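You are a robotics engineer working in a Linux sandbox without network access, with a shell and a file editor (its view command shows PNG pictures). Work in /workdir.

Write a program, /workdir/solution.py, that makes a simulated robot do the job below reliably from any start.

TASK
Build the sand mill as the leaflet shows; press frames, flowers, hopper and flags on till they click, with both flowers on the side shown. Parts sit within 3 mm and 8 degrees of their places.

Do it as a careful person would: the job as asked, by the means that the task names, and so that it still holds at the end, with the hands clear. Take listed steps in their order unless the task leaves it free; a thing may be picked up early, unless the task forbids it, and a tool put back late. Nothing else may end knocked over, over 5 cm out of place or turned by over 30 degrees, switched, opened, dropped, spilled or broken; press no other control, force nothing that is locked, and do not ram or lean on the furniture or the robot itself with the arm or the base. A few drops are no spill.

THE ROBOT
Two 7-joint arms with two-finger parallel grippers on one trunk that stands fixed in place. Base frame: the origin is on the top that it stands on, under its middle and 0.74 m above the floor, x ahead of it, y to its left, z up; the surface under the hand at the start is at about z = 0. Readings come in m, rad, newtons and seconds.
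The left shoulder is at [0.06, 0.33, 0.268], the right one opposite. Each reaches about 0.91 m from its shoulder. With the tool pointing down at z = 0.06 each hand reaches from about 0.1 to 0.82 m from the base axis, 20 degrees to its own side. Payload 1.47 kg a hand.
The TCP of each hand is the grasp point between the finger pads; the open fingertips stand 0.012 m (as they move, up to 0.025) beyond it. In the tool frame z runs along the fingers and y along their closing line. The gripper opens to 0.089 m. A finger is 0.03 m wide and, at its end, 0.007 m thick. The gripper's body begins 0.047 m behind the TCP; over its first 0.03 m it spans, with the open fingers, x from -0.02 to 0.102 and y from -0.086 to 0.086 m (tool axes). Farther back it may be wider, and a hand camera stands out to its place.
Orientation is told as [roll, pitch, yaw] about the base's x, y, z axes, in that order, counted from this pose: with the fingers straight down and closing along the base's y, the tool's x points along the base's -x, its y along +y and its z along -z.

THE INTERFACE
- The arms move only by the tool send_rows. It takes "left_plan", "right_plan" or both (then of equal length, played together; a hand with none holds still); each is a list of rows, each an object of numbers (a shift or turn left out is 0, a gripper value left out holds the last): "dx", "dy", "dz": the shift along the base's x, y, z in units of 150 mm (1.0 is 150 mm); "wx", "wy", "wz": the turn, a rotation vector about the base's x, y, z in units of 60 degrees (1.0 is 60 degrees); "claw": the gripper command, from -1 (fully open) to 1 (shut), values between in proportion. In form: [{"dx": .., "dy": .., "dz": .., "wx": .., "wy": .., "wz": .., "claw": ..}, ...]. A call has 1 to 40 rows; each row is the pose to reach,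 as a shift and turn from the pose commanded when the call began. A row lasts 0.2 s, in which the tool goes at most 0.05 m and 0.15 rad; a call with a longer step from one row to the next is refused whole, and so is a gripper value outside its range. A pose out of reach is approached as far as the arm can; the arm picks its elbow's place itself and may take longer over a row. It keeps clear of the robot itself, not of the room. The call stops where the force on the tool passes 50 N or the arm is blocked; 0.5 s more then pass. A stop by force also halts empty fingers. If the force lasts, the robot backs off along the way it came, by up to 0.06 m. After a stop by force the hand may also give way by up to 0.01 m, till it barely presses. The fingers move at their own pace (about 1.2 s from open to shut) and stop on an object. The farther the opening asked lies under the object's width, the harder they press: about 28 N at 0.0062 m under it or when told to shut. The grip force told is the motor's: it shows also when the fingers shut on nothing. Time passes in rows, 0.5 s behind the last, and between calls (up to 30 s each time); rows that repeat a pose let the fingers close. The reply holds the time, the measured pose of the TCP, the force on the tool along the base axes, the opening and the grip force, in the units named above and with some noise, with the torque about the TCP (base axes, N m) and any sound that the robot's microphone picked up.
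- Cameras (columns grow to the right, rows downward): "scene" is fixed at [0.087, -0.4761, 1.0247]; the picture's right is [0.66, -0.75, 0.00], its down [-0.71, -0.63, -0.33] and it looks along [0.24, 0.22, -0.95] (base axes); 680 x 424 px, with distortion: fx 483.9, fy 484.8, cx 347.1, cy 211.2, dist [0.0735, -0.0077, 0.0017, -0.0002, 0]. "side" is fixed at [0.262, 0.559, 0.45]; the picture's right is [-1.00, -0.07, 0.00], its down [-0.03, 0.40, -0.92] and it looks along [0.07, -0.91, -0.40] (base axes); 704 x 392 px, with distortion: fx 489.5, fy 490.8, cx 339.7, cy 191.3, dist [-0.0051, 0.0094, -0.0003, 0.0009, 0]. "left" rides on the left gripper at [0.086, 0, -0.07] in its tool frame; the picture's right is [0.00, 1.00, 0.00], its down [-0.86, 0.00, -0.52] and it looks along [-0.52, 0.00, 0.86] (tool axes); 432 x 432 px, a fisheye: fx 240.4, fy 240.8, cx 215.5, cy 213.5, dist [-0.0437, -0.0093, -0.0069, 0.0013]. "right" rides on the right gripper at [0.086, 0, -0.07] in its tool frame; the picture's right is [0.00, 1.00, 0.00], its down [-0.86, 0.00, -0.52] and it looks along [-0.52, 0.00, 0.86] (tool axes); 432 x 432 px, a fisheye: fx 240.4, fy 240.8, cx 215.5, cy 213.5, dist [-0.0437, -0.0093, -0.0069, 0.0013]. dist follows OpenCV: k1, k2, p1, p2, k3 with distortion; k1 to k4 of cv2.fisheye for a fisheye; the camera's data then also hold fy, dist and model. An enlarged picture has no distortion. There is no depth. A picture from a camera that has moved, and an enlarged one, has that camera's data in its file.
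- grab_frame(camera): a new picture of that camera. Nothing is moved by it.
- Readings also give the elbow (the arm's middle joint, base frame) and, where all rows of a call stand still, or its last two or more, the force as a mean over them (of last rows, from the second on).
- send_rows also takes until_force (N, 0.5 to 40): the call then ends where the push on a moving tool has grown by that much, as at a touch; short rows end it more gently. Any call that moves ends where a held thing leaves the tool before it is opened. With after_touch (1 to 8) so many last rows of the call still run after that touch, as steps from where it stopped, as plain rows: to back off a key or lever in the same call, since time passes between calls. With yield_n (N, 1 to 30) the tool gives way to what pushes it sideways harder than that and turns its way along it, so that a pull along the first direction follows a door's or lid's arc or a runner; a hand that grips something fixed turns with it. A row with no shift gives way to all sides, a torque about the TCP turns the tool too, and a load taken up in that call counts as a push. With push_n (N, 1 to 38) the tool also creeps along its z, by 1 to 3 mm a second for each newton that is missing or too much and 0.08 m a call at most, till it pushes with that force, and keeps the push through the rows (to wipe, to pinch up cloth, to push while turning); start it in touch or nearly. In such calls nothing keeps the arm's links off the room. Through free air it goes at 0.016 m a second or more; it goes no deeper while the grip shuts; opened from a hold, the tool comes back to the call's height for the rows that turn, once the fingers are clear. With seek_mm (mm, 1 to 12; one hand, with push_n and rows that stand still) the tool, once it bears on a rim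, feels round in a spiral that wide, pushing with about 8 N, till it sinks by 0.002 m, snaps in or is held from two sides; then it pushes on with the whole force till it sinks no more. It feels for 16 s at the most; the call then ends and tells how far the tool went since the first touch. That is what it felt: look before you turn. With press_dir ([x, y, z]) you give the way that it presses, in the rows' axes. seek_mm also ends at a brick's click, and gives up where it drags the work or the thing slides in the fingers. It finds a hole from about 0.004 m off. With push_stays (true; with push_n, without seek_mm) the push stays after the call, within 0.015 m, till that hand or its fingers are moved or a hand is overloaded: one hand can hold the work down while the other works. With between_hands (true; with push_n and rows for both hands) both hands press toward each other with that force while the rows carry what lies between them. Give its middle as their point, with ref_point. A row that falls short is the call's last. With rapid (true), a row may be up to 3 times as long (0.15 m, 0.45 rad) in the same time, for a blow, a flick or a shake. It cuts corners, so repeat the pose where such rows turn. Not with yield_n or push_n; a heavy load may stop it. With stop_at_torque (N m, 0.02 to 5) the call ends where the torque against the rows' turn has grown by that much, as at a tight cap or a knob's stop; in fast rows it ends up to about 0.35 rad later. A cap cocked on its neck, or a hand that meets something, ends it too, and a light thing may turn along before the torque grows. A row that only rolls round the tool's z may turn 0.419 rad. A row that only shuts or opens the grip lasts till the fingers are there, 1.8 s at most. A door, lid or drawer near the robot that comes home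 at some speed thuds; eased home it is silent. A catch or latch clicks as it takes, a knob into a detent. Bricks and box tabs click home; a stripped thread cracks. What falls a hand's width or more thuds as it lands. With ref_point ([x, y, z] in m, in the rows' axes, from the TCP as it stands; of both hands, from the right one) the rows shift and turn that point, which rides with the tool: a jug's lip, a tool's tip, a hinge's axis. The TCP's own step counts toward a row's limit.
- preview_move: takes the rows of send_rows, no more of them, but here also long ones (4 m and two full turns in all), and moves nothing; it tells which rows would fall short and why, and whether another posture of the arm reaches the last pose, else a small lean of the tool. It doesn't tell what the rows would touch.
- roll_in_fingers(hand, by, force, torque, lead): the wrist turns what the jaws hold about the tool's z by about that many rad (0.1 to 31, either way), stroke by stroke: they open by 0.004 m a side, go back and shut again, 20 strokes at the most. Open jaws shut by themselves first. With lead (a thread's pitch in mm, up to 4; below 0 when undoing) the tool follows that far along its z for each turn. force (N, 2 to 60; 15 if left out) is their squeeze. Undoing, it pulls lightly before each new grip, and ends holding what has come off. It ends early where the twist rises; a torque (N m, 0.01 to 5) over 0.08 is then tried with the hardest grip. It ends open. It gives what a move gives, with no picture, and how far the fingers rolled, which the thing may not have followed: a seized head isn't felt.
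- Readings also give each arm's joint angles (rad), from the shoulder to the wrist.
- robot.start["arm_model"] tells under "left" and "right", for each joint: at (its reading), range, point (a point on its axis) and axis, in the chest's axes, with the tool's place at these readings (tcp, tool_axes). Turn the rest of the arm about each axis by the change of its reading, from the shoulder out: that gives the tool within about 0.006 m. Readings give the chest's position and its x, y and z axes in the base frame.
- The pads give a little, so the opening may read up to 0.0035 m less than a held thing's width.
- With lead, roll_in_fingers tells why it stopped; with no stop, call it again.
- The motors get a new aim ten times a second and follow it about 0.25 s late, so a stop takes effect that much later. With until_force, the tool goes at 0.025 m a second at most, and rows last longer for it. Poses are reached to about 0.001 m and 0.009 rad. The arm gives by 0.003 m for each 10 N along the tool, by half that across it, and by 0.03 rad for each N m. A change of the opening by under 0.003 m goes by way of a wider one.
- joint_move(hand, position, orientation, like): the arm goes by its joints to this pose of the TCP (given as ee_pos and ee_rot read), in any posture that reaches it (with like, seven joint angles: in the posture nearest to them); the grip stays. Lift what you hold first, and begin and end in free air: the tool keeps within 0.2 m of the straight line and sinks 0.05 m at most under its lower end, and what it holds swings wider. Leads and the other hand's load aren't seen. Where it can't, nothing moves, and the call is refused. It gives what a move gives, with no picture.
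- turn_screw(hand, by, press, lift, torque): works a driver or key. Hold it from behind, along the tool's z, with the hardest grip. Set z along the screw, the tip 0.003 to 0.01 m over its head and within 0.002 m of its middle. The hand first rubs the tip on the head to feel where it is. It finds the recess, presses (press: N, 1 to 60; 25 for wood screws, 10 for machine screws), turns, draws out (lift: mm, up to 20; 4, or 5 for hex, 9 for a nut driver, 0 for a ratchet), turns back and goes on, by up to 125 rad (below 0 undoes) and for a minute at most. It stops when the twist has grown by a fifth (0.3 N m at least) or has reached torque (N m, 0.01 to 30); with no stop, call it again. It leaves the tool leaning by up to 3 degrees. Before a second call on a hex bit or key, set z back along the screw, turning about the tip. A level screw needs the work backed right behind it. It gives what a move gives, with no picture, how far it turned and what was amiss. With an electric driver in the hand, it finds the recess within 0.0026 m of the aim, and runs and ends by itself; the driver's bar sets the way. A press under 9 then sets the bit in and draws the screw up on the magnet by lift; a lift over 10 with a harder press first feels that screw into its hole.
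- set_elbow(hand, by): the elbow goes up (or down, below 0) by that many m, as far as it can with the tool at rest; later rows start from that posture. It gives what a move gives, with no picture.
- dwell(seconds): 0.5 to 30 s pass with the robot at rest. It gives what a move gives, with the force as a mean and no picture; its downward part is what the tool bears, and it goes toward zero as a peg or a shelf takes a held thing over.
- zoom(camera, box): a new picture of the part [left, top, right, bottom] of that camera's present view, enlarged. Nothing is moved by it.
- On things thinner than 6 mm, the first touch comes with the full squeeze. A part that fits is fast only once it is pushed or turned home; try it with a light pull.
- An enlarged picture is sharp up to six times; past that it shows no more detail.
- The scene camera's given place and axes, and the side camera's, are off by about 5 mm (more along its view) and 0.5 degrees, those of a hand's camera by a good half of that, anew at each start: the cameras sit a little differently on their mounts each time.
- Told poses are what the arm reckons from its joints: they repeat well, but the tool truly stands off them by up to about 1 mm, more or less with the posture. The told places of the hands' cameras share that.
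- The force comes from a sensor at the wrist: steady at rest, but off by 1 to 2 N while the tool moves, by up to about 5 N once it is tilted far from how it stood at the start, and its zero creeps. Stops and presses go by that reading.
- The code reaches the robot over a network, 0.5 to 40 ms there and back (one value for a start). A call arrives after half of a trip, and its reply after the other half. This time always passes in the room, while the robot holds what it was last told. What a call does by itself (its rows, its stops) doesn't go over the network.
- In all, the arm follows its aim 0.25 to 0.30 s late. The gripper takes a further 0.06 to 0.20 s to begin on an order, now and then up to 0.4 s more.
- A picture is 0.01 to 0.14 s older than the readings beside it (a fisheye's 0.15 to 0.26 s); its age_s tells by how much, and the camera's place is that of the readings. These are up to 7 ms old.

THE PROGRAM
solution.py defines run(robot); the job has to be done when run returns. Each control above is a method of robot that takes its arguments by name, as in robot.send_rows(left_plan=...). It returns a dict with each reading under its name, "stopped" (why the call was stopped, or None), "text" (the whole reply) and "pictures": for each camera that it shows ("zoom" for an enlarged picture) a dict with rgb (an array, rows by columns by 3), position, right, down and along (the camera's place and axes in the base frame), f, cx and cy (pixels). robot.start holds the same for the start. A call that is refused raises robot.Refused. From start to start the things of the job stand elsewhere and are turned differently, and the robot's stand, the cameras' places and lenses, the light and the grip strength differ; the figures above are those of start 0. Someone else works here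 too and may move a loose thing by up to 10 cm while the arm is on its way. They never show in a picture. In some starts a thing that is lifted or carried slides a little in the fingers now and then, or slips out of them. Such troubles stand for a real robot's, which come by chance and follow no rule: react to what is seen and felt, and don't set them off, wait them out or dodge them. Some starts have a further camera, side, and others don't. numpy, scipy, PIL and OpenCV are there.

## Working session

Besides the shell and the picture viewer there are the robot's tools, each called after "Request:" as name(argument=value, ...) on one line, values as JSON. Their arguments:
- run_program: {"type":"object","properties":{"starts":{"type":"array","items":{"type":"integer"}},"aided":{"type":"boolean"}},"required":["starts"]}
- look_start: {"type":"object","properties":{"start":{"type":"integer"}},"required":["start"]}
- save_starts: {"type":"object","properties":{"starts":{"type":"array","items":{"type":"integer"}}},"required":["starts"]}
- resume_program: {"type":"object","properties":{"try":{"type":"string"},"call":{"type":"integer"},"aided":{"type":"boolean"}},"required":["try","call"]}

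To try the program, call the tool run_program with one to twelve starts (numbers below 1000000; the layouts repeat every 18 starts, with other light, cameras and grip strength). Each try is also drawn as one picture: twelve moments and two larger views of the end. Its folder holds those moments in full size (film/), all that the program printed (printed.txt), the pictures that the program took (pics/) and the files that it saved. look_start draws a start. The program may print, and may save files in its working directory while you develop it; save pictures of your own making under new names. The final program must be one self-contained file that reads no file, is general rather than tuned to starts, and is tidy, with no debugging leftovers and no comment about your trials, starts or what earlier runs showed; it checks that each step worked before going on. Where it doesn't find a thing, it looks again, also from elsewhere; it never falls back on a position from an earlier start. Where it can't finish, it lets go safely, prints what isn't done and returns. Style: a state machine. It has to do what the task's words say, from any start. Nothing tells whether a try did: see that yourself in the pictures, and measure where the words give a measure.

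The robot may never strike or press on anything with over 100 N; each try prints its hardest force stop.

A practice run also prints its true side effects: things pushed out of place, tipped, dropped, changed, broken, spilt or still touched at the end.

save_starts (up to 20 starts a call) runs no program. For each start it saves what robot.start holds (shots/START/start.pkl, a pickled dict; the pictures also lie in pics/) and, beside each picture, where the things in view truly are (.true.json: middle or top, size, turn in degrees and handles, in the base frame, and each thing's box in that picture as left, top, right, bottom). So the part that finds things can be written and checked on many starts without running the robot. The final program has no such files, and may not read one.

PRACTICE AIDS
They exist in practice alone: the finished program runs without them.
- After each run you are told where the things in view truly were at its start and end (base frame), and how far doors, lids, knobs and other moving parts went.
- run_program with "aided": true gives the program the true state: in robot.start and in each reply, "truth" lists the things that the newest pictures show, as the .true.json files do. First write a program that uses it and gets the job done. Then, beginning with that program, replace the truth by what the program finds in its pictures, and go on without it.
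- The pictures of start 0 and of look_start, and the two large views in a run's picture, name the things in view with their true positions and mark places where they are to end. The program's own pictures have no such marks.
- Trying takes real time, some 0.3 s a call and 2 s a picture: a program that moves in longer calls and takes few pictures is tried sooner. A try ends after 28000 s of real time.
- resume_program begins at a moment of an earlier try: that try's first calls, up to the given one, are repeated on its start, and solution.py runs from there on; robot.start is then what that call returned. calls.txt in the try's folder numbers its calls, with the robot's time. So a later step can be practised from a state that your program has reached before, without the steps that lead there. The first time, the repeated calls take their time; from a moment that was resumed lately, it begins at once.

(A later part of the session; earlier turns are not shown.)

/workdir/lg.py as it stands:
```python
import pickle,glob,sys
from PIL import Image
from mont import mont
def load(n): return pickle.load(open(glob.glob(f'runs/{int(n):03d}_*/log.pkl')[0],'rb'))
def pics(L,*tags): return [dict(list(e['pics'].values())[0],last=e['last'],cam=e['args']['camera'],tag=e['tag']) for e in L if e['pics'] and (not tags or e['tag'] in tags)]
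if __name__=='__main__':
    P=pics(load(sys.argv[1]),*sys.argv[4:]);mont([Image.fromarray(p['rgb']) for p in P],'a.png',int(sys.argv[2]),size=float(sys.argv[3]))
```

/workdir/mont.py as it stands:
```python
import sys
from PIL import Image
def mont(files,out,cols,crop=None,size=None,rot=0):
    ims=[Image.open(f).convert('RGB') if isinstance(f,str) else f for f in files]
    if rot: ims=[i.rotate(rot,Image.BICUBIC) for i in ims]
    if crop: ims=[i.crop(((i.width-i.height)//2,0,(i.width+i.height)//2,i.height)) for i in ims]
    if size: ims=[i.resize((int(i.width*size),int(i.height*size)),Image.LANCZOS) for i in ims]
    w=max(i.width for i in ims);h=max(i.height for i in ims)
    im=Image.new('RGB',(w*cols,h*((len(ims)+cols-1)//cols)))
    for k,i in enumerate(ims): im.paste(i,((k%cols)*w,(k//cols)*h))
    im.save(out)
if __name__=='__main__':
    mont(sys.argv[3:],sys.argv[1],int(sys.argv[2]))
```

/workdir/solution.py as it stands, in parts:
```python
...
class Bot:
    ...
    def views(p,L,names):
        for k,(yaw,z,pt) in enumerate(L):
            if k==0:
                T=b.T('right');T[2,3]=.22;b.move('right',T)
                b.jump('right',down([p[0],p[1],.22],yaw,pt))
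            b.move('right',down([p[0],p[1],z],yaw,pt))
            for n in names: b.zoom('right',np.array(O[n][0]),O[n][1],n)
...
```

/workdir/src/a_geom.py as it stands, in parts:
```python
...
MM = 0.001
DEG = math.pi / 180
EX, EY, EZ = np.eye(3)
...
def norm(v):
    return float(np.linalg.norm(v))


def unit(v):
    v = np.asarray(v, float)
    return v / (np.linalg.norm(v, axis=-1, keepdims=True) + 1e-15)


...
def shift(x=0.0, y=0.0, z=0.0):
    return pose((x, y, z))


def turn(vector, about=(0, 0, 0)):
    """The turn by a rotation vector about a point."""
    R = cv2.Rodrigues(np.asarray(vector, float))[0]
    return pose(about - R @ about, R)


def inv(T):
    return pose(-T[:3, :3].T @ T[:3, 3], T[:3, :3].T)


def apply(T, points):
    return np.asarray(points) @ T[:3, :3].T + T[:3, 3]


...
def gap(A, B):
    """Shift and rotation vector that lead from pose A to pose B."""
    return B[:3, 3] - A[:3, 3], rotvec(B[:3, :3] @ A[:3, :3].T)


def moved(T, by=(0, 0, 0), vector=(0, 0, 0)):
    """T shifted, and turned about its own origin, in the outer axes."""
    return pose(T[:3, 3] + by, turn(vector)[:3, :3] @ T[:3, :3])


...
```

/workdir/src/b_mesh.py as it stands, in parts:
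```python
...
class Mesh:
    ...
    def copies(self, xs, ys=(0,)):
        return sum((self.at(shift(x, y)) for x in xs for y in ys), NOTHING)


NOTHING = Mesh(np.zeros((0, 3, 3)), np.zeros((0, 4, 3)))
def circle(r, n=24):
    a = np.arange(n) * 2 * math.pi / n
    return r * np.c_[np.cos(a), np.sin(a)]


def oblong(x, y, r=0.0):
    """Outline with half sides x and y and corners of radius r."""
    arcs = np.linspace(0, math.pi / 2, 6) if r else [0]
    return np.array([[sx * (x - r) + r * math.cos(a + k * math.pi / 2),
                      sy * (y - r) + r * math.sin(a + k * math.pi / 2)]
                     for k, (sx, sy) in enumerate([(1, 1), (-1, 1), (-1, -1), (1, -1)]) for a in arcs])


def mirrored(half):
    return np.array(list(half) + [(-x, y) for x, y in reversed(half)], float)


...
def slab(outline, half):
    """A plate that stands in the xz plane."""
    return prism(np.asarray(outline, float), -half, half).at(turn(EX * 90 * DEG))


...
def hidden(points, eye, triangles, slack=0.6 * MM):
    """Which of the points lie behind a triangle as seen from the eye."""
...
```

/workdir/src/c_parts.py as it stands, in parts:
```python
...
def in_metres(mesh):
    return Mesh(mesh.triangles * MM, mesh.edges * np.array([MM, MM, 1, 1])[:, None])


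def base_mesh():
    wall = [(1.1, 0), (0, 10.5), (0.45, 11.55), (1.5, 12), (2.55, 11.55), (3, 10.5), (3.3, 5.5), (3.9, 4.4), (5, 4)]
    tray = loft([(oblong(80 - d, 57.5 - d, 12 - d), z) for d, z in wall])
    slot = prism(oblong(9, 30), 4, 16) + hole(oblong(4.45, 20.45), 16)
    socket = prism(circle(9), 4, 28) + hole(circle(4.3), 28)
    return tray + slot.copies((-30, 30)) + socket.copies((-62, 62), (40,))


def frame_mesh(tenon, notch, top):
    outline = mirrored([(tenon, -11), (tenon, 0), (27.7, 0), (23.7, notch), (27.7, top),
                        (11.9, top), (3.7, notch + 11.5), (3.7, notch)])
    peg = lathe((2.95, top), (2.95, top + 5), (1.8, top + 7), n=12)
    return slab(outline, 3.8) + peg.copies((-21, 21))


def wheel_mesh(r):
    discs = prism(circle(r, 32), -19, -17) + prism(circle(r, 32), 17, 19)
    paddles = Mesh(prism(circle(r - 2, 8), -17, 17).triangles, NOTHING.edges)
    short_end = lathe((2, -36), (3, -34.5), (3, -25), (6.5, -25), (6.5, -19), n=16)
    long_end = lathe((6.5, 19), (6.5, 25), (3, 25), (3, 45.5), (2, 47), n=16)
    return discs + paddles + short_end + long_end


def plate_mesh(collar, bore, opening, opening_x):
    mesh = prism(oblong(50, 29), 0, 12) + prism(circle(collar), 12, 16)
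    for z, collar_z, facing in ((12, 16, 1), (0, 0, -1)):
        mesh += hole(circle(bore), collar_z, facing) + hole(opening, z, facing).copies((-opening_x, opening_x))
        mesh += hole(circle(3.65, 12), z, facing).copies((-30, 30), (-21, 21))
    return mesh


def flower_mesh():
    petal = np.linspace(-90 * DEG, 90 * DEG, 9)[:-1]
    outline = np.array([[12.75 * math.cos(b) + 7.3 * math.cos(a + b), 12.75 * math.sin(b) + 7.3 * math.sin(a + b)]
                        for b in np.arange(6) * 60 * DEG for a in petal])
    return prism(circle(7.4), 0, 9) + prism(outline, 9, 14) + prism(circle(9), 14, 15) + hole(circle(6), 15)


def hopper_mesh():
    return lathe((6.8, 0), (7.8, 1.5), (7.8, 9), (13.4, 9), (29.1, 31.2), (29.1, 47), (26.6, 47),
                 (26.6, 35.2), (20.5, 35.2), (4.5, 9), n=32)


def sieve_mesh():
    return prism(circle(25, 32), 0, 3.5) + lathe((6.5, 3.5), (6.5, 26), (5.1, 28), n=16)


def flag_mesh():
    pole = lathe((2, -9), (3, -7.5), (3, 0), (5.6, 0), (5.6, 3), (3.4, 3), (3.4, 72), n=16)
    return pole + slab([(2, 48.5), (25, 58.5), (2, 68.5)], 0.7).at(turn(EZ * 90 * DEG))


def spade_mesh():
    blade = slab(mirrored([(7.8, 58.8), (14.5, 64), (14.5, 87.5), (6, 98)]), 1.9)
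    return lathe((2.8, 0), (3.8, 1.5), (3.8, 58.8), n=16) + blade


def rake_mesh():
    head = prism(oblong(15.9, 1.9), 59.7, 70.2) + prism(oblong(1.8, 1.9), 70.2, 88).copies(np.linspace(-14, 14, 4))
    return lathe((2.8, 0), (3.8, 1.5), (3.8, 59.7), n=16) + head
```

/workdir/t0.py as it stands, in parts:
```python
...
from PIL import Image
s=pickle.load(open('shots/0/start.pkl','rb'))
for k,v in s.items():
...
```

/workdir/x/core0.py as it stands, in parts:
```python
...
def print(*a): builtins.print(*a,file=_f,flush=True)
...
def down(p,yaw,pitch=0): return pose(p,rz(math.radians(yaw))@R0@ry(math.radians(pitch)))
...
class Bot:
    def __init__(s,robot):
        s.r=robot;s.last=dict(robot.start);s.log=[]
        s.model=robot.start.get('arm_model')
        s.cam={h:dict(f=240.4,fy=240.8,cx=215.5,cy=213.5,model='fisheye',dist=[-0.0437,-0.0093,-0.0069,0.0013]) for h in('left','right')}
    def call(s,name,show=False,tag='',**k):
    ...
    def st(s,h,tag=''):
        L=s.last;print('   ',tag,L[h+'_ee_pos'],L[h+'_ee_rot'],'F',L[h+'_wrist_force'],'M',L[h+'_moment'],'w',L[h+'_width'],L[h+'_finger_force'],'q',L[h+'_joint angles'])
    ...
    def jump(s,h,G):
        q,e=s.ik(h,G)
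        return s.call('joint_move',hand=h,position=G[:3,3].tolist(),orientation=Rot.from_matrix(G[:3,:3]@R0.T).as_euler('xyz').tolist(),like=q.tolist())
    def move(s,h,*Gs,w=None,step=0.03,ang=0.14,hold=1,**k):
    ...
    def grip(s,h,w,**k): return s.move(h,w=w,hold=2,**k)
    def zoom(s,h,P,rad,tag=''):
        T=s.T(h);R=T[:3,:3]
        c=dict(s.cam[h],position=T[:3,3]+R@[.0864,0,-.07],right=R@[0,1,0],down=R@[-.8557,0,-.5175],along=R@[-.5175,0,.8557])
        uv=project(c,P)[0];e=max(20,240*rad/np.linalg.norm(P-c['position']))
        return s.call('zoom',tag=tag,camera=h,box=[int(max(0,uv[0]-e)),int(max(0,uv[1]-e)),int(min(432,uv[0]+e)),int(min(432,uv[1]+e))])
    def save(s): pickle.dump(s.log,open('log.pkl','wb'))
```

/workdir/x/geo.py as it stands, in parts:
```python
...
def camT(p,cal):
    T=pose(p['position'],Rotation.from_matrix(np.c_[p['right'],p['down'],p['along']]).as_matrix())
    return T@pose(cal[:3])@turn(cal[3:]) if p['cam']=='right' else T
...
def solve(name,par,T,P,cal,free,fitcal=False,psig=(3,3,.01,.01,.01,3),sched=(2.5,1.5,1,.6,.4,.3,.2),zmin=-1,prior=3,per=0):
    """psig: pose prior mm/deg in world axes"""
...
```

View /workdir/a.png

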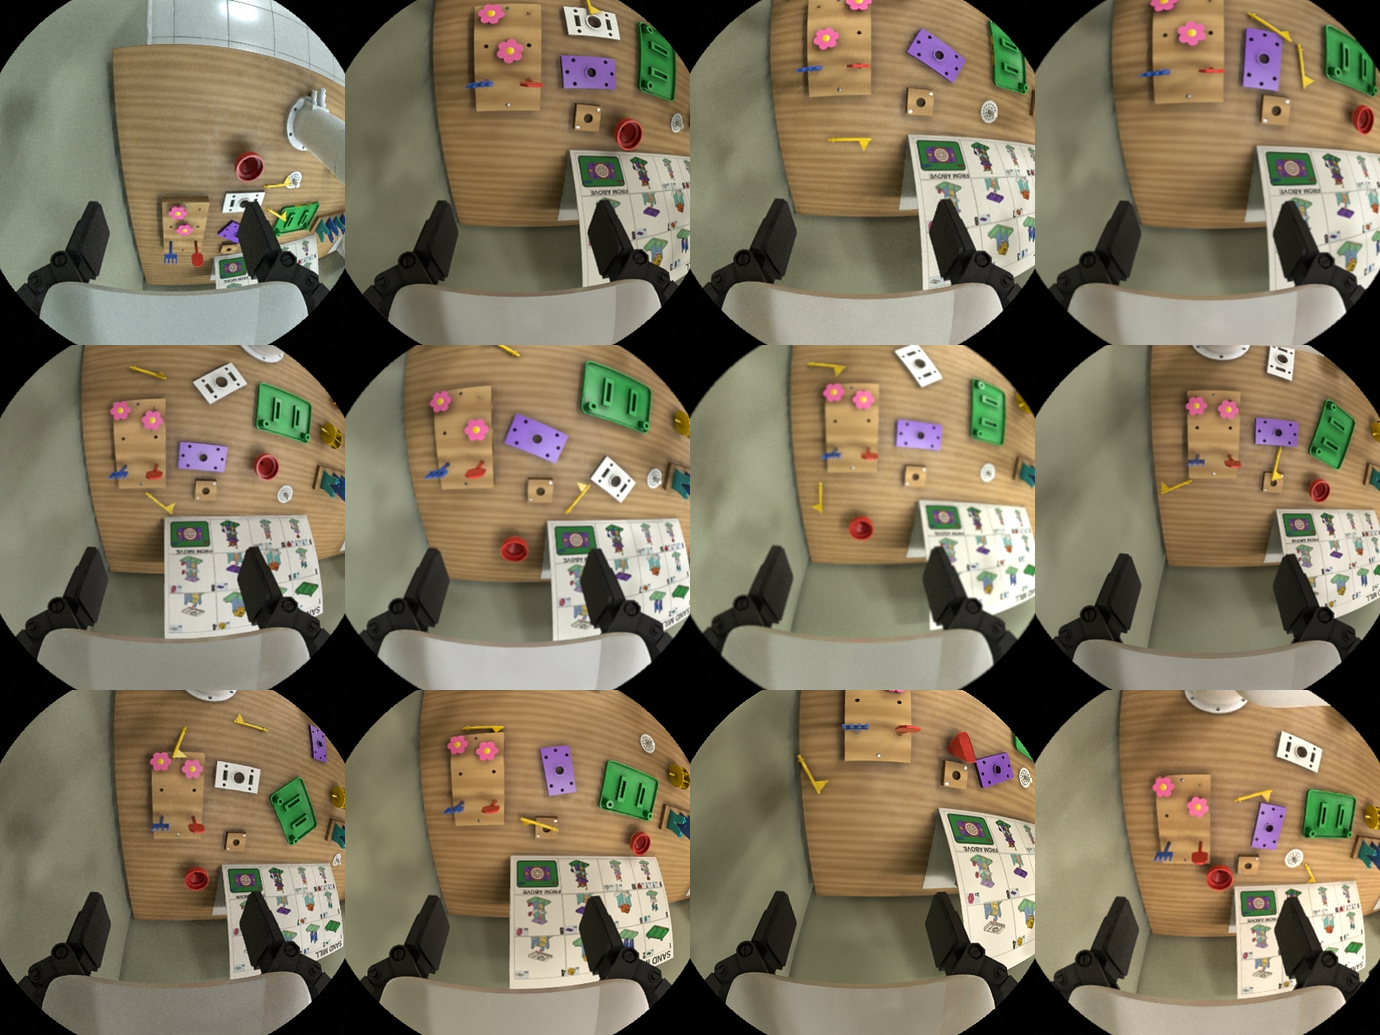

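```bash
cd /workdir && cat >> src/c_parts.py <<'E'
def spread(points, size):
    """Indices of the points thinned to one for each cube of that size."""
    return np.unique(np.round(points / size).astype(int), axis=0, return_index=True)[1]


class Kind:
    """One kind of part: its colour, its shape and the turns about z that leave it alike (0: any)."""

    def __init__(self, name, colour, mesh, folds, count=1):
        self.name, self.colour, self.folds, self.count = name, colour, folds, count
        self.mesh = in_metres(mesh)
        edges = self.mesh.edges
        pieces = np.maximum(1, np.round(np.linalg.norm(edges[:, 1] - edges[:, 0], axis=1) / (1.8 * MM))).astype(int)
        share = np.concatenate([(np.arange(n) + 0.5) / n for n in pieces])[:, None]
        edges = np.repeat(edges, pieces, 0)
        self.edge_points = edges[:, 0] * (1 - share) + edges[:, 1] * share
        self.edge_ways = np.concatenate([unit(edges[:, 1:2] - edges[:, :1]), edges[:, 2:]], 1)
        skin = []
        for corners in self.mesh.triangles:
            n = math.ceil(np.linalg.norm(corners - np.roll(corners, 1, 0), axis=1).max() / (2 * MM))
            i, j = np.triu_indices(n + 1)
            skin.append(np.c_[i, j - i, n - j] / n @ corners)
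        skin = np.concatenate([self.mesh.triangles.reshape(-1, 3)] + skin)
        self.skin = skin[spread(skin, 3 * MM)]
        self.middle = (skin.min(0) + skin.max(0)) / 2
        self.radius = float(np.linalg.norm(skin - self.middle, axis=1).max())


BASE = Kind("base", "green", base_mesh(), 1)
TALL_FRAME = Kind("blue frame", "blue", frame_mesh(19.8, 36, 79), 2, count=2)
SHORT_FRAME = Kind("teal frame", "teal", frame_mesh(10.8, 27, 61), 2, count=2)
BIG_WHEEL = Kind("yellow wheel", "yellow", wheel_mesh(32), 0)
SMALL_WHEEL = Kind("orange wheel", "orange", wheel_mesh(24), 0)
FLOOR = Kind("floor", "white", plate_mesh(16, 13, oblong(4.5, 11.5), 30), 2)
ROOF = Kind("roof", "purple", plate_mesh(12, 8.6, circle(3.5, 12), 42), 2)
FLOWER = Kind("flower", "pink", flower_mesh(), 6, count=2)
HOPPER = Kind("hopper", "red", hopper_mesh(), 0)
SIEVE = Kind("sieve", "white", sieve_mesh(), 0)
FLAG = Kind("flag", "yellow", flag_mesh(), 1, count=2)
SPADE = Kind("spade", "red", spade_mesh(), 2)
RAKE = Kind("rake", "blue", rake_mesh(), 2)


E
cat > src/d_view.py <<'E'
# ---------------------------------------------------------------------------
# Pictures, and fitting the parts' edges to them
# ---------------------------------------------------------------------------

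HUES = {  # from, to (degrees) and least saturation
    "wood": (18, 42, 0.26), "green": (100, 150, 0.25), "teal": (152, 200, 0.27), "blue": (204, 246, 0.27),
    "purple": (252, 296, 0.22), "pink": (312, 347, 0.3), "red": (347, 374, 0.42),
    "orange": (14, 31, 0.66), "yellow": (39, 64, 0.6)}
COLOURS = ["other", "dark", "white"] + list(HUES)
WOOD_SHARES = np.array([0.43, 0.338, 0.232])
CAMERA_MOUNT = pose((0.0864, 0, -0.07), np.array([EY, -EX, EZ]).T) @ turn(EX * -31.16 * DEG)


class View:
    """A picture with its camera. The camera's true pose is the told one times its mount's error."""

    def __init__(self, picture, camera):
        self.camera = camera
        axes = np.c_[picture["right"], picture["down"], picture["along"]]
        self.told = pose(picture["position"], Rotation.from_matrix(axes).as_matrix())
        self.focal = np.array([picture["f"], picture.get("fy", picture["f"])])
        self.centre = np.array([picture["cx"], picture["cy"]])
        self.model, self.dist = picture.get("model"), picture.get("dist")
        self.rgb = np.asarray(picture["rgb"])
        self.size = np.array(self.rgb.shape[1::-1])
        self._labels = None

    @property
    def pose(self):
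        return self.told @ self.camera.error

    @property
    def eye(self):
        return self.pose[:3, 3]

    @property
    def labels(self):
        """For each pixel, its index in COLOURS."""
        if self._labels is None:
            rgb = cv2.GaussianBlur(self.rgb.astype(np.float32), (0, 0), 0.7) * np.float32(self.camera.gains / 255)
            h, s, v = cv2.split(cv2.cvtColor(rgb, cv2.COLOR_RGB2HSV))
            labels = np.zeros(h.shape, np.uint8)
            labels[(s < 0.2) & (v > 0.55)] = COLOURS.index("white")
            for name, (low, high, least) in HUES.items():
                labels[((h - low) % 360 < high - low) & (s > least)] = COLOURS.index(name)
            labels[(h > 43) & (h < 64) & (s > 0.4)] = COLOURS.index("yellow")
            labels[(v < 0.07) | ((v < 0.3) & (s * v < 0.07))] = COLOURS.index("dark")
            self._labels = labels
        return self._labels

    def mask(self, colour):
        return self.labels == COLOURS.index(colour)

    def project(self, points):
        x, y, z = np.moveaxis(apply(inv(self.pose), points), -1, 0)
        if self.model == "fisheye":
            r = np.hypot(x, y) + 1e-12
            angle = np.minimum(np.arctan2(r, z), 1.4)
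            scale = angle * np.polyval([*self.dist[::-1], 1], angle ** 2) / r
            scale = np.where(angle < 1.02, scale, 100 / r)
            x, y = x * scale, y * scale
        else:
            x, y = x / np.maximum(z, 1e-3), y / np.maximum(z, 1e-3)
            if self.dist is not None:
                k1, k2, p1, p2, k3 = self.dist
                r2 = np.minimum(x * x + y * y, 1.5)
                scale = np.polyval([k3, k2, k1, 1], r2) + 2 * (p1 * y + p2 * x)
                x, y = x * scale + p2 * r2, y * scale + p1 * r2
        return np.stack([x, y], -1) * self.focal + self.centre

    def inside(self, pixels, border=0):
        return ((pixels >= border) & (pixels <= self.size - 1 - border)).all(-1)

    def read(self, image, points, outside=0):
        """The image's values where the points show."""
        pixels = self.project(points)
        u, v = np.moveaxis(np.clip(np.round(pixels), 0, self.size - 1).astype(int), -1, 0)
        return np.where(self.inside(pixels), image[v, u], outside)

    def silhouette(self, triangles):
        a, b, c = np.moveaxis(triangles - self.eye, 1, 0)
        corners = self.project(triangles[(np.cross(b, a) * c).sum(1) > 0])
        image = np.zeros(self.rgb.shape[:2], np.uint8)
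        for t in np.round(corners[(np.abs(corners) < 4000).all((1, 2))] * 16).astype(np.int32):
            cv2.fillConvexPoly(image, t, 1, shift=4)
        return image


class Matches:
    """The visible edge points of some parts in a view, and the picture's edges across each."""

    def __init__(self, view, pieces, cover, reach, lowest):
        eye = view.eye
        rows = []
        for kind, T in pieces:
            points, ways = apply(T, kind.edge_points), kind.edge_ways @ T[:3, :3].T
            a, b = np.einsum("nkj,nj->kn", ways[:, 1:], unit(eye - points))
            outline = a * b < 0
            crease = ((ways[:, 1] * ways[:, 2]).sum(1) < 0.6) & (np.maximum(a, b) > 0.1)
            keep = (outline | crease) & (points[:, 2] > lowest) & view.inside(view.project(points), 4)
            colour = np.full(len(points), COLOURS.index(kind.colour))
            rows.append(np.c_[points, ways[:, 0], ways[:, 1] + ways[:, 2], outline, colour][keep])
        rows = np.concatenate(rows)
        triangles = np.concatenate([apply(T, kind.mesh.triangles) for kind, T in pieces] + [cover])
        rows = rows[~hidden(rows[:, :3], eye, triangles)]
        self.points = rows[:, :3]
        if len(rows):
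            self._search(view, rows[:, 3:6], rows[:, 6:9], rows[:, 9:10] > 0, rows[:, 10:], reach)

    def _search(self, view, tangents, outwards, outline, colour, reach):
        pixels = view.project(self.points)
        slopes = np.stack([view.project(self.points + 1e-5 * a) - pixels for a in np.eye(3)], 2) / 1e-5
        along = unit(np.einsum("nij,nj->ni", slopes, tangents))
        across = along[:, ::-1] * [-1, 1]
        across[np.einsum("ni,nij,nj->n", across, slopes, outwards) < 0] *= -1
        self.slopes = np.einsum("ni,nij->nj", across, slopes)
        self.scale = np.linalg.norm(self.slopes, axis=1)
        span = int(np.clip(2.5 * reach * np.median(self.scale), 4, 40))
        steps = np.arange(-span - 2, span + 3)
        image = cv2.GaussianBlur(np.sqrt(view.rgb.astype(np.float32) * 255), (0, 0), 0.8)
        grid = (pixels[:, None] + across[:, None] * steps[:, None]).astype(np.float32)
        profile = sum(cv2.remap(image, grid + np.float32(side * along[:, None]), None, cv2.INTER_CUBIC,
                                borderMode=cv2.BORDER_REPLICATE) for side in (-1.5, 0, 1.5)) / 3
        change = np.linalg.norm(profile[:, 2:] - profile[:, :-2], axis=2)
        before, here, after = change[:, :-2], change[:, 1:-1], change[:, 2:]
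        peak = (here > before) & (here >= after) & (here > 5)
        own = cv2.remap(view.labels, grid, None, cv2.INTER_NEAREST) == colour
        inner, outer = own[:, :-4] | own[:, 1:-3], own[:, 4:]
        fitting = np.where(outline, inner * (1 - 0.55 * outer), 0.7 * (inner | outer))
        self.offsets = steps[2:-2] + peak * 0.5 * (before - after) / np.minimum(before - 2 * here + after, -1e-6)
        self.weights = peak * here / (here + 15) * np.maximum(fitting, 0.12)

    def pull(self, guess, reach):
        """Where the nearest edges lie (pixels across), how sure each is, and its weight in a fit."""
        width = np.maximum(0.75, reach * self.scale)
        near = self.weights * np.exp(-0.5 * ((self.offsets - guess[:, None]) / width[:, None]) ** 2)
        total = near.sum(1) + 1e-9
        sure = total / (total + 0.08)
        return (near * self.offsets).sum(1) / total, sure, sure / width ** 2 / 6

    def jacobian(self, frame):
        """Pixels across for each shift and turn of the points in that frame."""
        R = frame[:3, :3]
        return np.c_[self.slopes @ R, np.cross(self.points - frame[:3, 3], self.slopes) @ R]


@dataclass
class Fit:
    pose: np.ndarray
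    score: float    # the share of the visible edge that the pictures confirm
    points: int


def fit(pieces, T, views, sigma, frame=None, reach=2.5 * MM, cover=NOTHING.triangles, lowest=-1.0):
    """Refine the pose T of a group of (kind, pose in the group) against the views.

    sigma tells how far it may be off (mm and degrees) along and about the axes of the frame.
    """
    frame = pose(apply(T @ pieces[0][1], pieces[0][0].middle)) if frame is None else frame
    stiffness = np.diag((np.maximum(sigma, 1e-3) * np.repeat([MM, DEG], 3)) ** -2.0)
    state, result = np.zeros(6), Fit(T, 0.0, 0)
    for width in np.geomspace(reach, 0.25 * MM, 2 + int(math.log2(reach / (0.25 * MM)))):
        placed = [(kind, result.pose @ P) for kind, P in pieces]
        found = [Matches(v, placed, np.concatenate([cover, v.cover]), width, lowest) for v in views]
        found = [(m, m.jacobian(frame)) for m in found if len(m.points)]
        if not found:
            return Fit(T, 0.0, 0)
        step = np.zeros(6)
        for _ in range(8):
            normal, target = stiffness.copy(), -stiffness @ state
            for m, J in found:
                offsets, _, weights = m.pull(J @ step, width)
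                normal += J.T @ (J * weights[:, None])
                target += J.T @ (weights * offsets)
            step = np.linalg.solve(normal, target)
        state += step
        sure = np.concatenate([m.pull(J @ step, width)[1] for m, J in found])
        result = Fit(frame @ pose(state[:3]) @ turn(state[3:]) @ inv(frame) @ T, float(sure.mean()), len(sure))
    return result


E
cat > x/vis0.py <<'E'
class Cam: pass
def tipz(w): return -.030+math.sqrt(.055**2-(w/2-.0089)**2)
def fingers(w):
    t=tipz(w)/MM;y=w/2/MM
    m=slab(mirrored([(16,t-38),(16,t+1)]),4.5).copies((0,),(-y-4.2,y+4.2))+slab(mirrored([(9,t-80),(9,t-6)]),9).copies((0,),(-y-11,y+11))
    return in_metres(m).triangles
class VB(Bot):
    def __init__(s,robot):
        super().__init__(robot);s.c={}
        for h in('left','right'): s.c[h]=Cam();s.c[h].error=np.eye(4);s.c[h].gains=np.ones(3)
        s.c['right'].error=pose(np.array([-1.2,0.2,-2.8])*MM)@turn(np.array([-.15,.02,.07])*DEG);s.n=0
        if s.model is None: s.model=ARM
    def look(s,h,P,rad,tag=''):
        v=View(s.zoom(h,np.array(P),rad,tag)['pictures']['zoom'],s.c[h]);v.tool=v.told@inv(CAMERA_MOUNT);v.cover=apply(v.tool,fingers(s.last[h+'_width']));return v
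    def fit(s,pieces,T,v,sigma,**k):
        f=fit(pieces,T,[v],sigma,**k);d=gap(T,f.pose)
        print('fit',pieces[0][0].name,'score %.2f n %d'%(f.score,f.points),'at',np.round(f.pose[:3,3]/MM,2),np.round(Rotation.from_matrix(f.pose[:3,:3]).as_euler('xyz',degrees=True),2),'moved',np.round(d[0]/MM,2),np.round(d[1]/DEG,2))
        m=Matches(v,[(a,f.pose@b) for a,b in pieces],np.concatenate([v.cover,k.get('cover',NOTHING.triangles)]),.001,k.get('lowest',-1));im=v.rgb.copy()
        for u in v.project(m.points): cv2.circle(im,tuple(np.round(u*16).astype(int).tolist()),6,(255,0,0),-1,cv2.LINE_AA,4)
        s.n+=1;cv2.imwrite(f'fit{s.n:03d}.jpg',im[...,::-1]);return f.pose
E
python3 - <<'E'
import pickle
s=pickle.load(open('shots/0/start.pkl','rb'));open('x/vis0.py','a').write('ARM='+repr(s['arm_model'])+'\n')
E
cat > x/e3.py <<'E'
I=np.eye(4)
def run(robot):
    b=VB(robot);h='right'
    b.move('left',down([0.30,0.5,0.3],60))
    b.jump(h,down([0.35,-0.245,0.13],-180))
    B=pose([.35,-.245,0])@turn(EZ*-89*DEG)
    B=b.fit([(BASE,I)],B,b.look(h,B[:3,3],.1),(2,2,1,.3,.3,2))
    for k,(y,sx) in enumerate([(.04,-.03),(-.06,.03)]):
        F=pose([.395,y,.017])
        b.move(h,down([.35,-.245,.2],-180),down([.395,y,.2],-180),down([.395,y,.14],-180),w=.035)
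        F=b.fit([(TALL_FRAME,I)],F,b.look(h,[.395,y,.06],.06),(2,2,.5,.5,.5,1),lowest=.018)
        G=down(F[:3,3]+[0,0,.065],-180);b.move(h,G);b.grip(h,0,show=True);H=inv(b.T(h))@F
        b.move(h,moved(G,[0,0,.02]),step=.005);b.move(h,moved(G,[0,0,.13]))
        goal=B@shift(sx,0,.016)@turn(EZ*90*DEG)
        b.move(h,moved(goal,[0,0,.13])@inv(H),moved(goal,[0,0,.02])@inv(H))
        for it in range(2):
            v=b.look(h,goal[:3,3]+[0,0,.03],.1);T=v.tool
            P=b.fit([(TALL_FRAME,I)],T@H,v,(2,.7,2,.3,2,.3),frame=T);H=inv(T)@P;print('H',np.round(H[:3,3]/MM,2))
            B=b.fit([(BASE,I)],B,v,(2,2,1,.3,.3,2),cover=apply(P,TALL_FRAME.mesh.triangles))
            goal=B@shift(sx,0,.016)@turn(EZ*90*DEG)
            b.move(h,moved(goal,[0,0,.014])@inv(H))
        for z in [10,8,6,5,4,3,2,1,0,-1,-2,-3,-4,-5] if k==0 else []:
            T=b.T(h)
            r=b.call('send_rows',right_plan=[dict(dz=-(4 if z==10 else 2 if z>5 else 1)/150)]*3)
            b.st(h,'z %.1f'%(((b.T(h)@H)[2,3]-.016)/MM));print([l for l in r['text'].split('\n') if not l.startswith(('left','right_','chest','clock'))])
        if k==1:
            r=b.move(h,moved(goal,[0,0,-.008])@inv(H),step=.002,until_force=20,show=True);b.st(h,'z %.1f'%(((b.T(h)@H)[2,3]-.016)/MM))
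        v=b.look(h,goal[:3,3]+[0,0,.03],.1);P=b.fit([(TALL_FRAME,I)],v.tool@H,v,(2,.7,2,.3,2,.3),frame=v.tool,lowest=.017)
        b.grip(h,.035,show=True);b.move(h,moved(b.T(h),[0,0,.06]))
        v=b.look(h,goal[:3,3]+[0,0,.03],.1);P=b.fit([(TALL_FRAME,I)],goal,v,(2,2,2,2,2,2),lowest=.017)
    b.save()
E
cat > x/mk.sh <<'E'
cat x/core0.py src/a_geom.py src/b_mesh.py src/c_parts.py src/d_view.py x/vis0.py x/$1.py > solution.py; python3 -c "import ast;ast.parse(open('solution.py').read())"
E
sh x/mk.sh e3; python3 -c "
exec(open('solution.py').read());print(CAMERA_MOUNT.round(4))"
```

```text
(no output)
```

Request:
run_program(starts=[0], aided=true)

```text
start 0: the program ran to its end; ended at 63 s after 48 calls; force stops 0; side effects: none; picture: runs/006_start0/film.png
truly, at the start (base frame, m): green mill base middle [0.35, -0.245, 0.014], turned -89.0 degrees; white mill floor middle [0.265, -0.455, 0.008], turned -90.0 degrees; purple mill roof middle [0.382, -0.444, 0.008], turned 57.0 degrees; yellow mill wheel middle [0.153, -0.165, 0.031], turned 173.0 degrees; orange mill wheel middle [0.269, 0.058, 0.023], turned 180.0 degrees; red toy spade middle [0.39, -0.562, 0.053], turned -90.0 degrees; blue toy rake middle [0.39, -0.628, 0.048], turned -90.0 degrees; white sieve middle [0.208, -0.321, 0.014], turned -178.0 degrees; tall blue frame middle [0.395, 0.04, 0.055], turned -90.0 degrees; short teal frame middle [0.395, -0.01, 0.046], turned -90.0 degrees; tall blue frame middle [0.395, -0.06, 0.055], turned -90.0 degrees; short teal frame middle [0.395, -0.11, 0.046], turned -90.0 degrees; pink flower middle [0.326, -0.595, 0.03], turned -84.0 degrees; yellow flag middle [0.209, -0.373, 0.005], turned 18.0 degrees; pink flower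 middle [0.27, -0.613, 0.03], turned -90.0 degrees; yellow flag middle [0.307, -0.336, 0.007], turned -8.0 degrees
truly, at the end (base frame, m): green mill base middle [0.348, -0.243, 0.014], turned -89.0 degrees; white mill floor middle [0.265, -0.455, 0.008], turned -90.0 degrees; purple mill roof middle [0.382, -0.444, 0.008], turned 57.0 degrees; yellow mill wheel middle [0.153, -0.165, 0.031], turned 173.0 degrees; orange mill wheel middle [0.269, 0.058, 0.023], turned 180.0 degrees; red toy spade middle [0.39, -0.562, 0.053], turned -90.0 degrees; blue toy rake middle [0.39, -0.628, 0.048], turned -90.0 degrees; white sieve middle [0.208, -0.321, 0.014], turned -178.0 degrees; tall blue frame middle [0.347, -0.213, 0.056], turned -88.0 degrees; short teal frame middle [0.395, -0.01, 0.046], turned -90.0 degrees; tall blue frame middle [0.349, -0.273, 0.055], turned -88.0 degrees; short teal frame middle [0.395, -0.11, 0.046], turned -90.0 degrees; pink flower middle [0.326, -0.595, 0.03], turned -84.0 degrees; yellow flag middle [0.209, -0.373, 0.005], turned 18.0 degrees; pink flower middle [0.27, -0.613, 0.03], turned -90.0 degrees; yellow flag middle [0.306, -0.335, 0.007], turned -6.0 degrees
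```

```bash
cd /workdir; cat > o.sh <<'E'
d=$(ls -d runs/* | tail -1); grep -v -E "stopped None$|^left|^chest|^right_|^clock|^\[\]" $d/out.txt | sed 's/ q \[.*//' | cut -c1-220
E
sh o.sh
```

```text
     [0.2994, 0.5007, 0.3] [-0.002, 0.002, 1.047] F [0.0, -0.2, 0.2] M [0.03, 0.01, 0.0] w 0.0888 0.0
fit base score 0.77 n 970 at [ 350.8  -244.79   -0.37] [  0.26  -0.85 -88.68] moved [ 0.8   0.21 -0.37] [-0.85 -0.27  0.32]
     [0.3948, 0.0396, 0.1402] [0.004, 0.003, -3.14] F [0.2, -0.1, 0.1] M [0.02, 0.03, 0.0] w 0.0352 0.0
fit blue frame score 0.85 n 226 at [395.18  39.82  17.26] [-0.22 -0.04 -0.15] moved [ 0.18 -0.18  0.26] [-0.22 -0.04 -0.15]
     [0.3957, 0.0399, 0.082] [-0.002, -0.005, 3.142] F [0.0, -0.2, 0.0] M [0.02, 0.01, 0.0] w 0.0352 0.1
right joints allow a turn about the tool's z of: [2.269, -4.538]
     [0.3957, 0.0399, 0.0819] [-0.002, -0.005, 3.142] F [0.0, 0.0, 0.0] M [0.01, 0.0, 0.0] w 0.008 27.9
     [0.3951, 0.0395, 0.1025] [0.005, 0.002, 3.141] F [0.1, -0.1, -0.4] M [0.02, 0.01, 0.0] w 0.008 28.0
     [0.3949, 0.0397, 0.2123] [-0.006, 0.0, -3.14] F [-0.1, 0.0, -0.2] M [0.0, -0.02, 0.0] w 0.008 27.4
     [0.3502, -0.2132, 0.0994] [0.01, 0.002, -3.122] F [-0.1, 0.1, -0.3] M [-0.02, -0.01, 0.0] w 0.008 27.8
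fit blue frame score 0.81 n 201 at [ 351.02 -213.77   34.9 ] [-0.94 -1.16  1.03] moved [0.83 0.32 0.11] [ 0.14 -0.65  0.1 ]
H [ 0.64 -0.09 64.54]
fit base score 0.76 n 814 at [ 349.88 -245.4    -1.11] [  0.17  -0.98 -88.63] moved [-0.92 -0.61 -0.75] [-0.13  0.08  0.05]
     [0.3494, -0.2145, 0.0933] [0.015, -0.016, -3.113] F [0.0, 0.4, -0.2] M [-0.05, 0.0, 0.0] w 0.008 28.6
fit blue frame score 0.78 n 201 at [ 349.99 -214.87   28.73] [-1.04 -0.53  1.59] moved [1.26 0.25 0.28] [ 0.14 -0.45  0.05]
H [ 1.91 -0.3  64.23]
fit base score 0.77 n 814 at [ 349.09 -244.79   -1.17] [ 1.000e-02 -1.120e+00 -8.865e+01] moved [-0.79  0.61 -0.06] [-0.15  0.16 -0.02]
     [0.3485, -0.2134, 0.0924] [0.021, -0.024, -3.114] F [0.1, -0.1, -0.2] M [0.01, 0.0, 0.0] w 0.008 28.0
    z 11.1 [0.3494, -0.2133, 0.0914] [0.019, -0.026, -3.114] F [-1.0, 0.2, 6.6] M [0.0, 0.19, 0.0] w 0.008 27.7
["right joints allow a turn about the tool's z of: [3.491, -4.189]"]
    z 10.8 [0.3502, -0.2129, 0.0911] [0.021, -0.025, -3.114] F [0.1, -0.4, 7.9] M [-0.04, 0.19, 0.0] w 0.008 28.0
["right joints allow a turn about the tool's z of: [3.491, -4.189]"]
    z 10.6 [0.3506, -0.2127, 0.0909] [0.021, -0.026, -3.115] F [-0.6, -0.8, 12.0] M [-0.11, 0.3, 0.0] w 0.008 27.5
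["right joints allow a turn about the tool's z of: [3.491, -4.189]"]
    z 10.2 [0.3515, -0.2129, 0.0905] [0.019, -0.024, -3.117] F [-0.6, -0.7, 14.2] M [-0.08, 0.34, -0.05] w 0.008 27.9
["right joints allow a turn about the tool's z of: [3.491, -4.189]"]
    z 9.6 [0.3523, -0.2131, 0.0899] [0.019, -0.023, -3.116] F [0.7, -0.6, 14.4] M [-0.09, 0.28, -0.03] w 0.008 28.1
["right joints allow a turn about the tool's z of: [3.491, -4.189]"]
    z 9.5 [0.3523, -0.2131, 0.0898] [0.019, -0.021, -3.115] F [1.1, -0.8, 15.1] M [-0.11, 0.27, -0.02] w 0.008 27.6
["right joints allow a turn about the tool's z of: [3.491, -4.189]"]
    z 8.7 [0.3535, -0.2131, 0.089] [0.014, -0.021, -3.119] F [1.7, -1.7, 16.2] M [-0.17, 0.26, -0.01] w 0.008 27.9
["right joints allow a turn about the tool's z of: [3.491, -4.189]"]
    z 8.5 [0.3536, -0.2127, 0.0888] [0.016, -0.021, -3.119] F [1.9, -2.3, 16.9] M [-0.2, 0.26, -0.02] w 0.008 28.3
["right joints allow a turn about the tool's z of: [3.491, -4.189]"]
    z 8.1 [0.3541, -0.2127, 0.0884] [0.014, -0.019, -3.119] F [2.7, -2.0, 17.8] M [-0.2, 0.22, -0.01] w 0.008 27.9
["right joints allow a turn about the tool's z of: [3.491, -4.189]"]
    z 7.1 [0.3551, -0.2127, 0.0873] [0.014, -0.015, -3.119] F [3.4, -2.0, 18.0] M [-0.23, 0.2, 0.0] w 0.008 27.7
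["right joints allow a turn about the tool's z of: [3.491, -4.189]"]
    z 6.8 [0.3552, -0.2124, 0.087] [0.014, -0.014, -3.119] F [4.1, -2.7, 18.8] M [-0.21, 0.2, 0.01] w 0.008 28.1
["right joints allow a turn about the tool's z of: [3.491, -4.189]"]
    z 6.4 [0.3553, -0.2125, 0.0866] [0.014, -0.014, -3.119] F [4.3, -2.4, 18.7] M [-0.27, 0.22, 0.01] w 0.008 27.9
["right joints allow a turn about the tool's z of: [3.491, -4.189]"]
    z 5.3 [0.3564, -0.2126, 0.0855] [0.012, -0.012, -3.117] F [5.1, -1.7, 18.1] M [-0.15, 0.18, 0.01] w 0.008 28.1
["right joints allow a turn about the tool's z of: [3.491, -4.189]"]
    z 4.4 [0.3566, -0.2125, 0.0846] [0.012, -0.011, -3.117] F [5.6, -1.5, 19.0] M [-0.15, 0.14, 0.02] w 0.008 27.3
["right joints allow a turn about the tool's z of: [3.491, -4.189]"]
fit blue frame score 0.57 n 202 at [ 358.27 -212.6    20.99] [-0.91  0.28  1.32] moved [0.5  0.05 0.82] [-0.11  1.11  0.02]
right joints allow a turn about the tool's z of: [3.491, -3.491]
     [0.3567, -0.2126, 0.0846] [0.012, -0.012, -3.119] F [0.0, 0.0, 0.0] M [0.0, -0.01, 0.0] w 0.0352 0.0
     [0.3478, -0.2134, 0.1336] [0.016, -0.026, -3.119] F [0.1, 0.0, -0.1] M [0.01, 0.01, -0.01] w 0.0352 0.0
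fit blue frame score 0.78 n 228 at [ 348.01 -214.06   18.56] [-0.25  0.14  1.84] moved [-0.36  0.43  4.33] [0.87 0.17 0.48]
     [0.3952, -0.0599, 0.1402] [0.0, 0.004, -3.135] F [0.1, 0.1, 0.0] M [-0.01, 0.01, 0.0] w 0.0352 0.1
fit blue frame score 0.86 n 226 at [395.35 -59.94  17.29] [-0.18 -0.17 -0.19] moved [0.35 0.06 0.29] [-0.18 -0.17 -0.19]
     [0.3954, -0.0604, 0.082] [0.002, -0.002, 3.138] F [0.1, 0.2, 0.0] M [-0.02, 0.01, 0.01] w 0.0352 0.0
right joints allow a turn about the tool's z of: [2.269, -3.84]
     [0.3954, -0.0604, 0.082] [0.002, -0.002, 3.138] F [0.3, 0.0, 0.1] M [0.01, 0.04, 0.0] w 0.008 28.1
     [0.3961, -0.0599, 0.1018] [0.002, -0.002, 3.138] F [-0.1, 0.2, -0.4] M [-0.03, -0.02, 0.0] w 0.008 28.2
     [0.3947, -0.0599, 0.2133] [0.0, 0.004, 3.14] F [-0.2, 0.1, -0.4] M [0.0, -0.03, 0.0] w 0.008 27.8
     [0.3496, -0.2742, 0.0996] [0.017, -0.009, -3.116] F [-0.1, 0.3, -0.2] M [-0.04, -0.02, 0.01] w 0.008 28.2
fit blue frame score 0.76 n 201 at [ 350.67 -274.79   34.72] [-1.23 -0.56  1.49] moved [ 1.35 -0.29  0.28] [-0.   -0.77 -0.04]
H [ 1.42 -0.25 64.43]
fit base score 0.66 n 826 at [ 3.4840e+02 -2.4433e+02 -3.4000e-01] [  0.13  -0.93 -88.31] moved [-0.69  0.46  0.83] [ 0.2  -0.12  0.33]
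     [0.3492, -0.2732, 0.0941] [0.01, -0.016, -3.107] F [0.0, 0.0, -0.2] M [0.0, 0.0, 0.01] w 0.008 27.6
fit blue frame score 0.81 n 201 at [ 349.76 -273.36   29.67] [-0.82 -0.24  1.97] moved [ 0.02  0.02 -0.02] [-0.    0.01 -0.01]
H [ 1.45 -0.27 64.45]
fit base score 0.66 n 806 at [ 348.05 -243.65   -0.45] [  0.17  -0.59 -88.4 ] moved [-0.34  0.68 -0.11] [ 0.34 -0.04 -0.09]
     [0.3494, -0.2733, 0.0951] [0.01, -0.014, -3.115] F [-0.1, 0.1, -0.2] M [-0.01, -0.01, 0.01] w 0.008 28.0
[44] send_rows  2.7s clock 60.1 pics [] stopped stopped in row 13 (right hand): the force on the tool changed by as much as was asked; the commanded pose now lies on the row's line, as far along as the tool got
right joints allow a turn about the tool's z of: [3.665, -4.014]
heard: snap
stopped in row 13 (right hand): the force on the tool changed by as much as was asked; the commanded pose now lies on the row's line, as far along as the tool got
     [0.3492, -0.2727, 0.0819] [0.007, -0.01, -3.115] F [-0.7, -0.1, 1.6] M [0.12, -0.15, 0.03] w 0.008 27.7
    z 1.4 [0.3492, -0.2727, 0.0819] [0.007, -0.01, -3.115] F [-0.7, -0.1, 1.6] M [0.12, -0.15, 0.03] w 0.008 27.7
fit blue frame score 0.80 n 201 at [ 350.32 -272.57   17.45] [-0.53 -0.84  1.49] moved [ 0.09  0.07 -0.21] [ 0.05 -0.34  0.01]
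right joints allow a turn about the tool's z of: [3.665, -4.014]
     [0.3492, -0.2727, 0.0819] [0.007, -0.01, -3.115] F [0.0, 0.1, 0.1] M [-0.02, 0.0, 0.0] w 0.0352 0.0
     [0.3492, -0.2734, 0.1414] [0.007, -0.01, -3.115] F [0.1, -0.2, 0.1] M [0.03, 0.0, 0.0] w 0.0352 0.0
fit blue frame score 0.78 n 230 at [ 349.19 -272.97   17.79] [-0.26  0.15  1.56] moved [0.35 0.5  1.93] [ 0.32  0.34 -0.03]
```

```bash
cd /workdir; d=runs/006_start0; python3 - <<'E'
from lg import *
P=pics(load(6))
print(len(P))
mont([Image.fromarray(P[i]['rgb']) for i in (3,4,9,10)],'a.png',2,size=1.6)
E
```

```text
11
```

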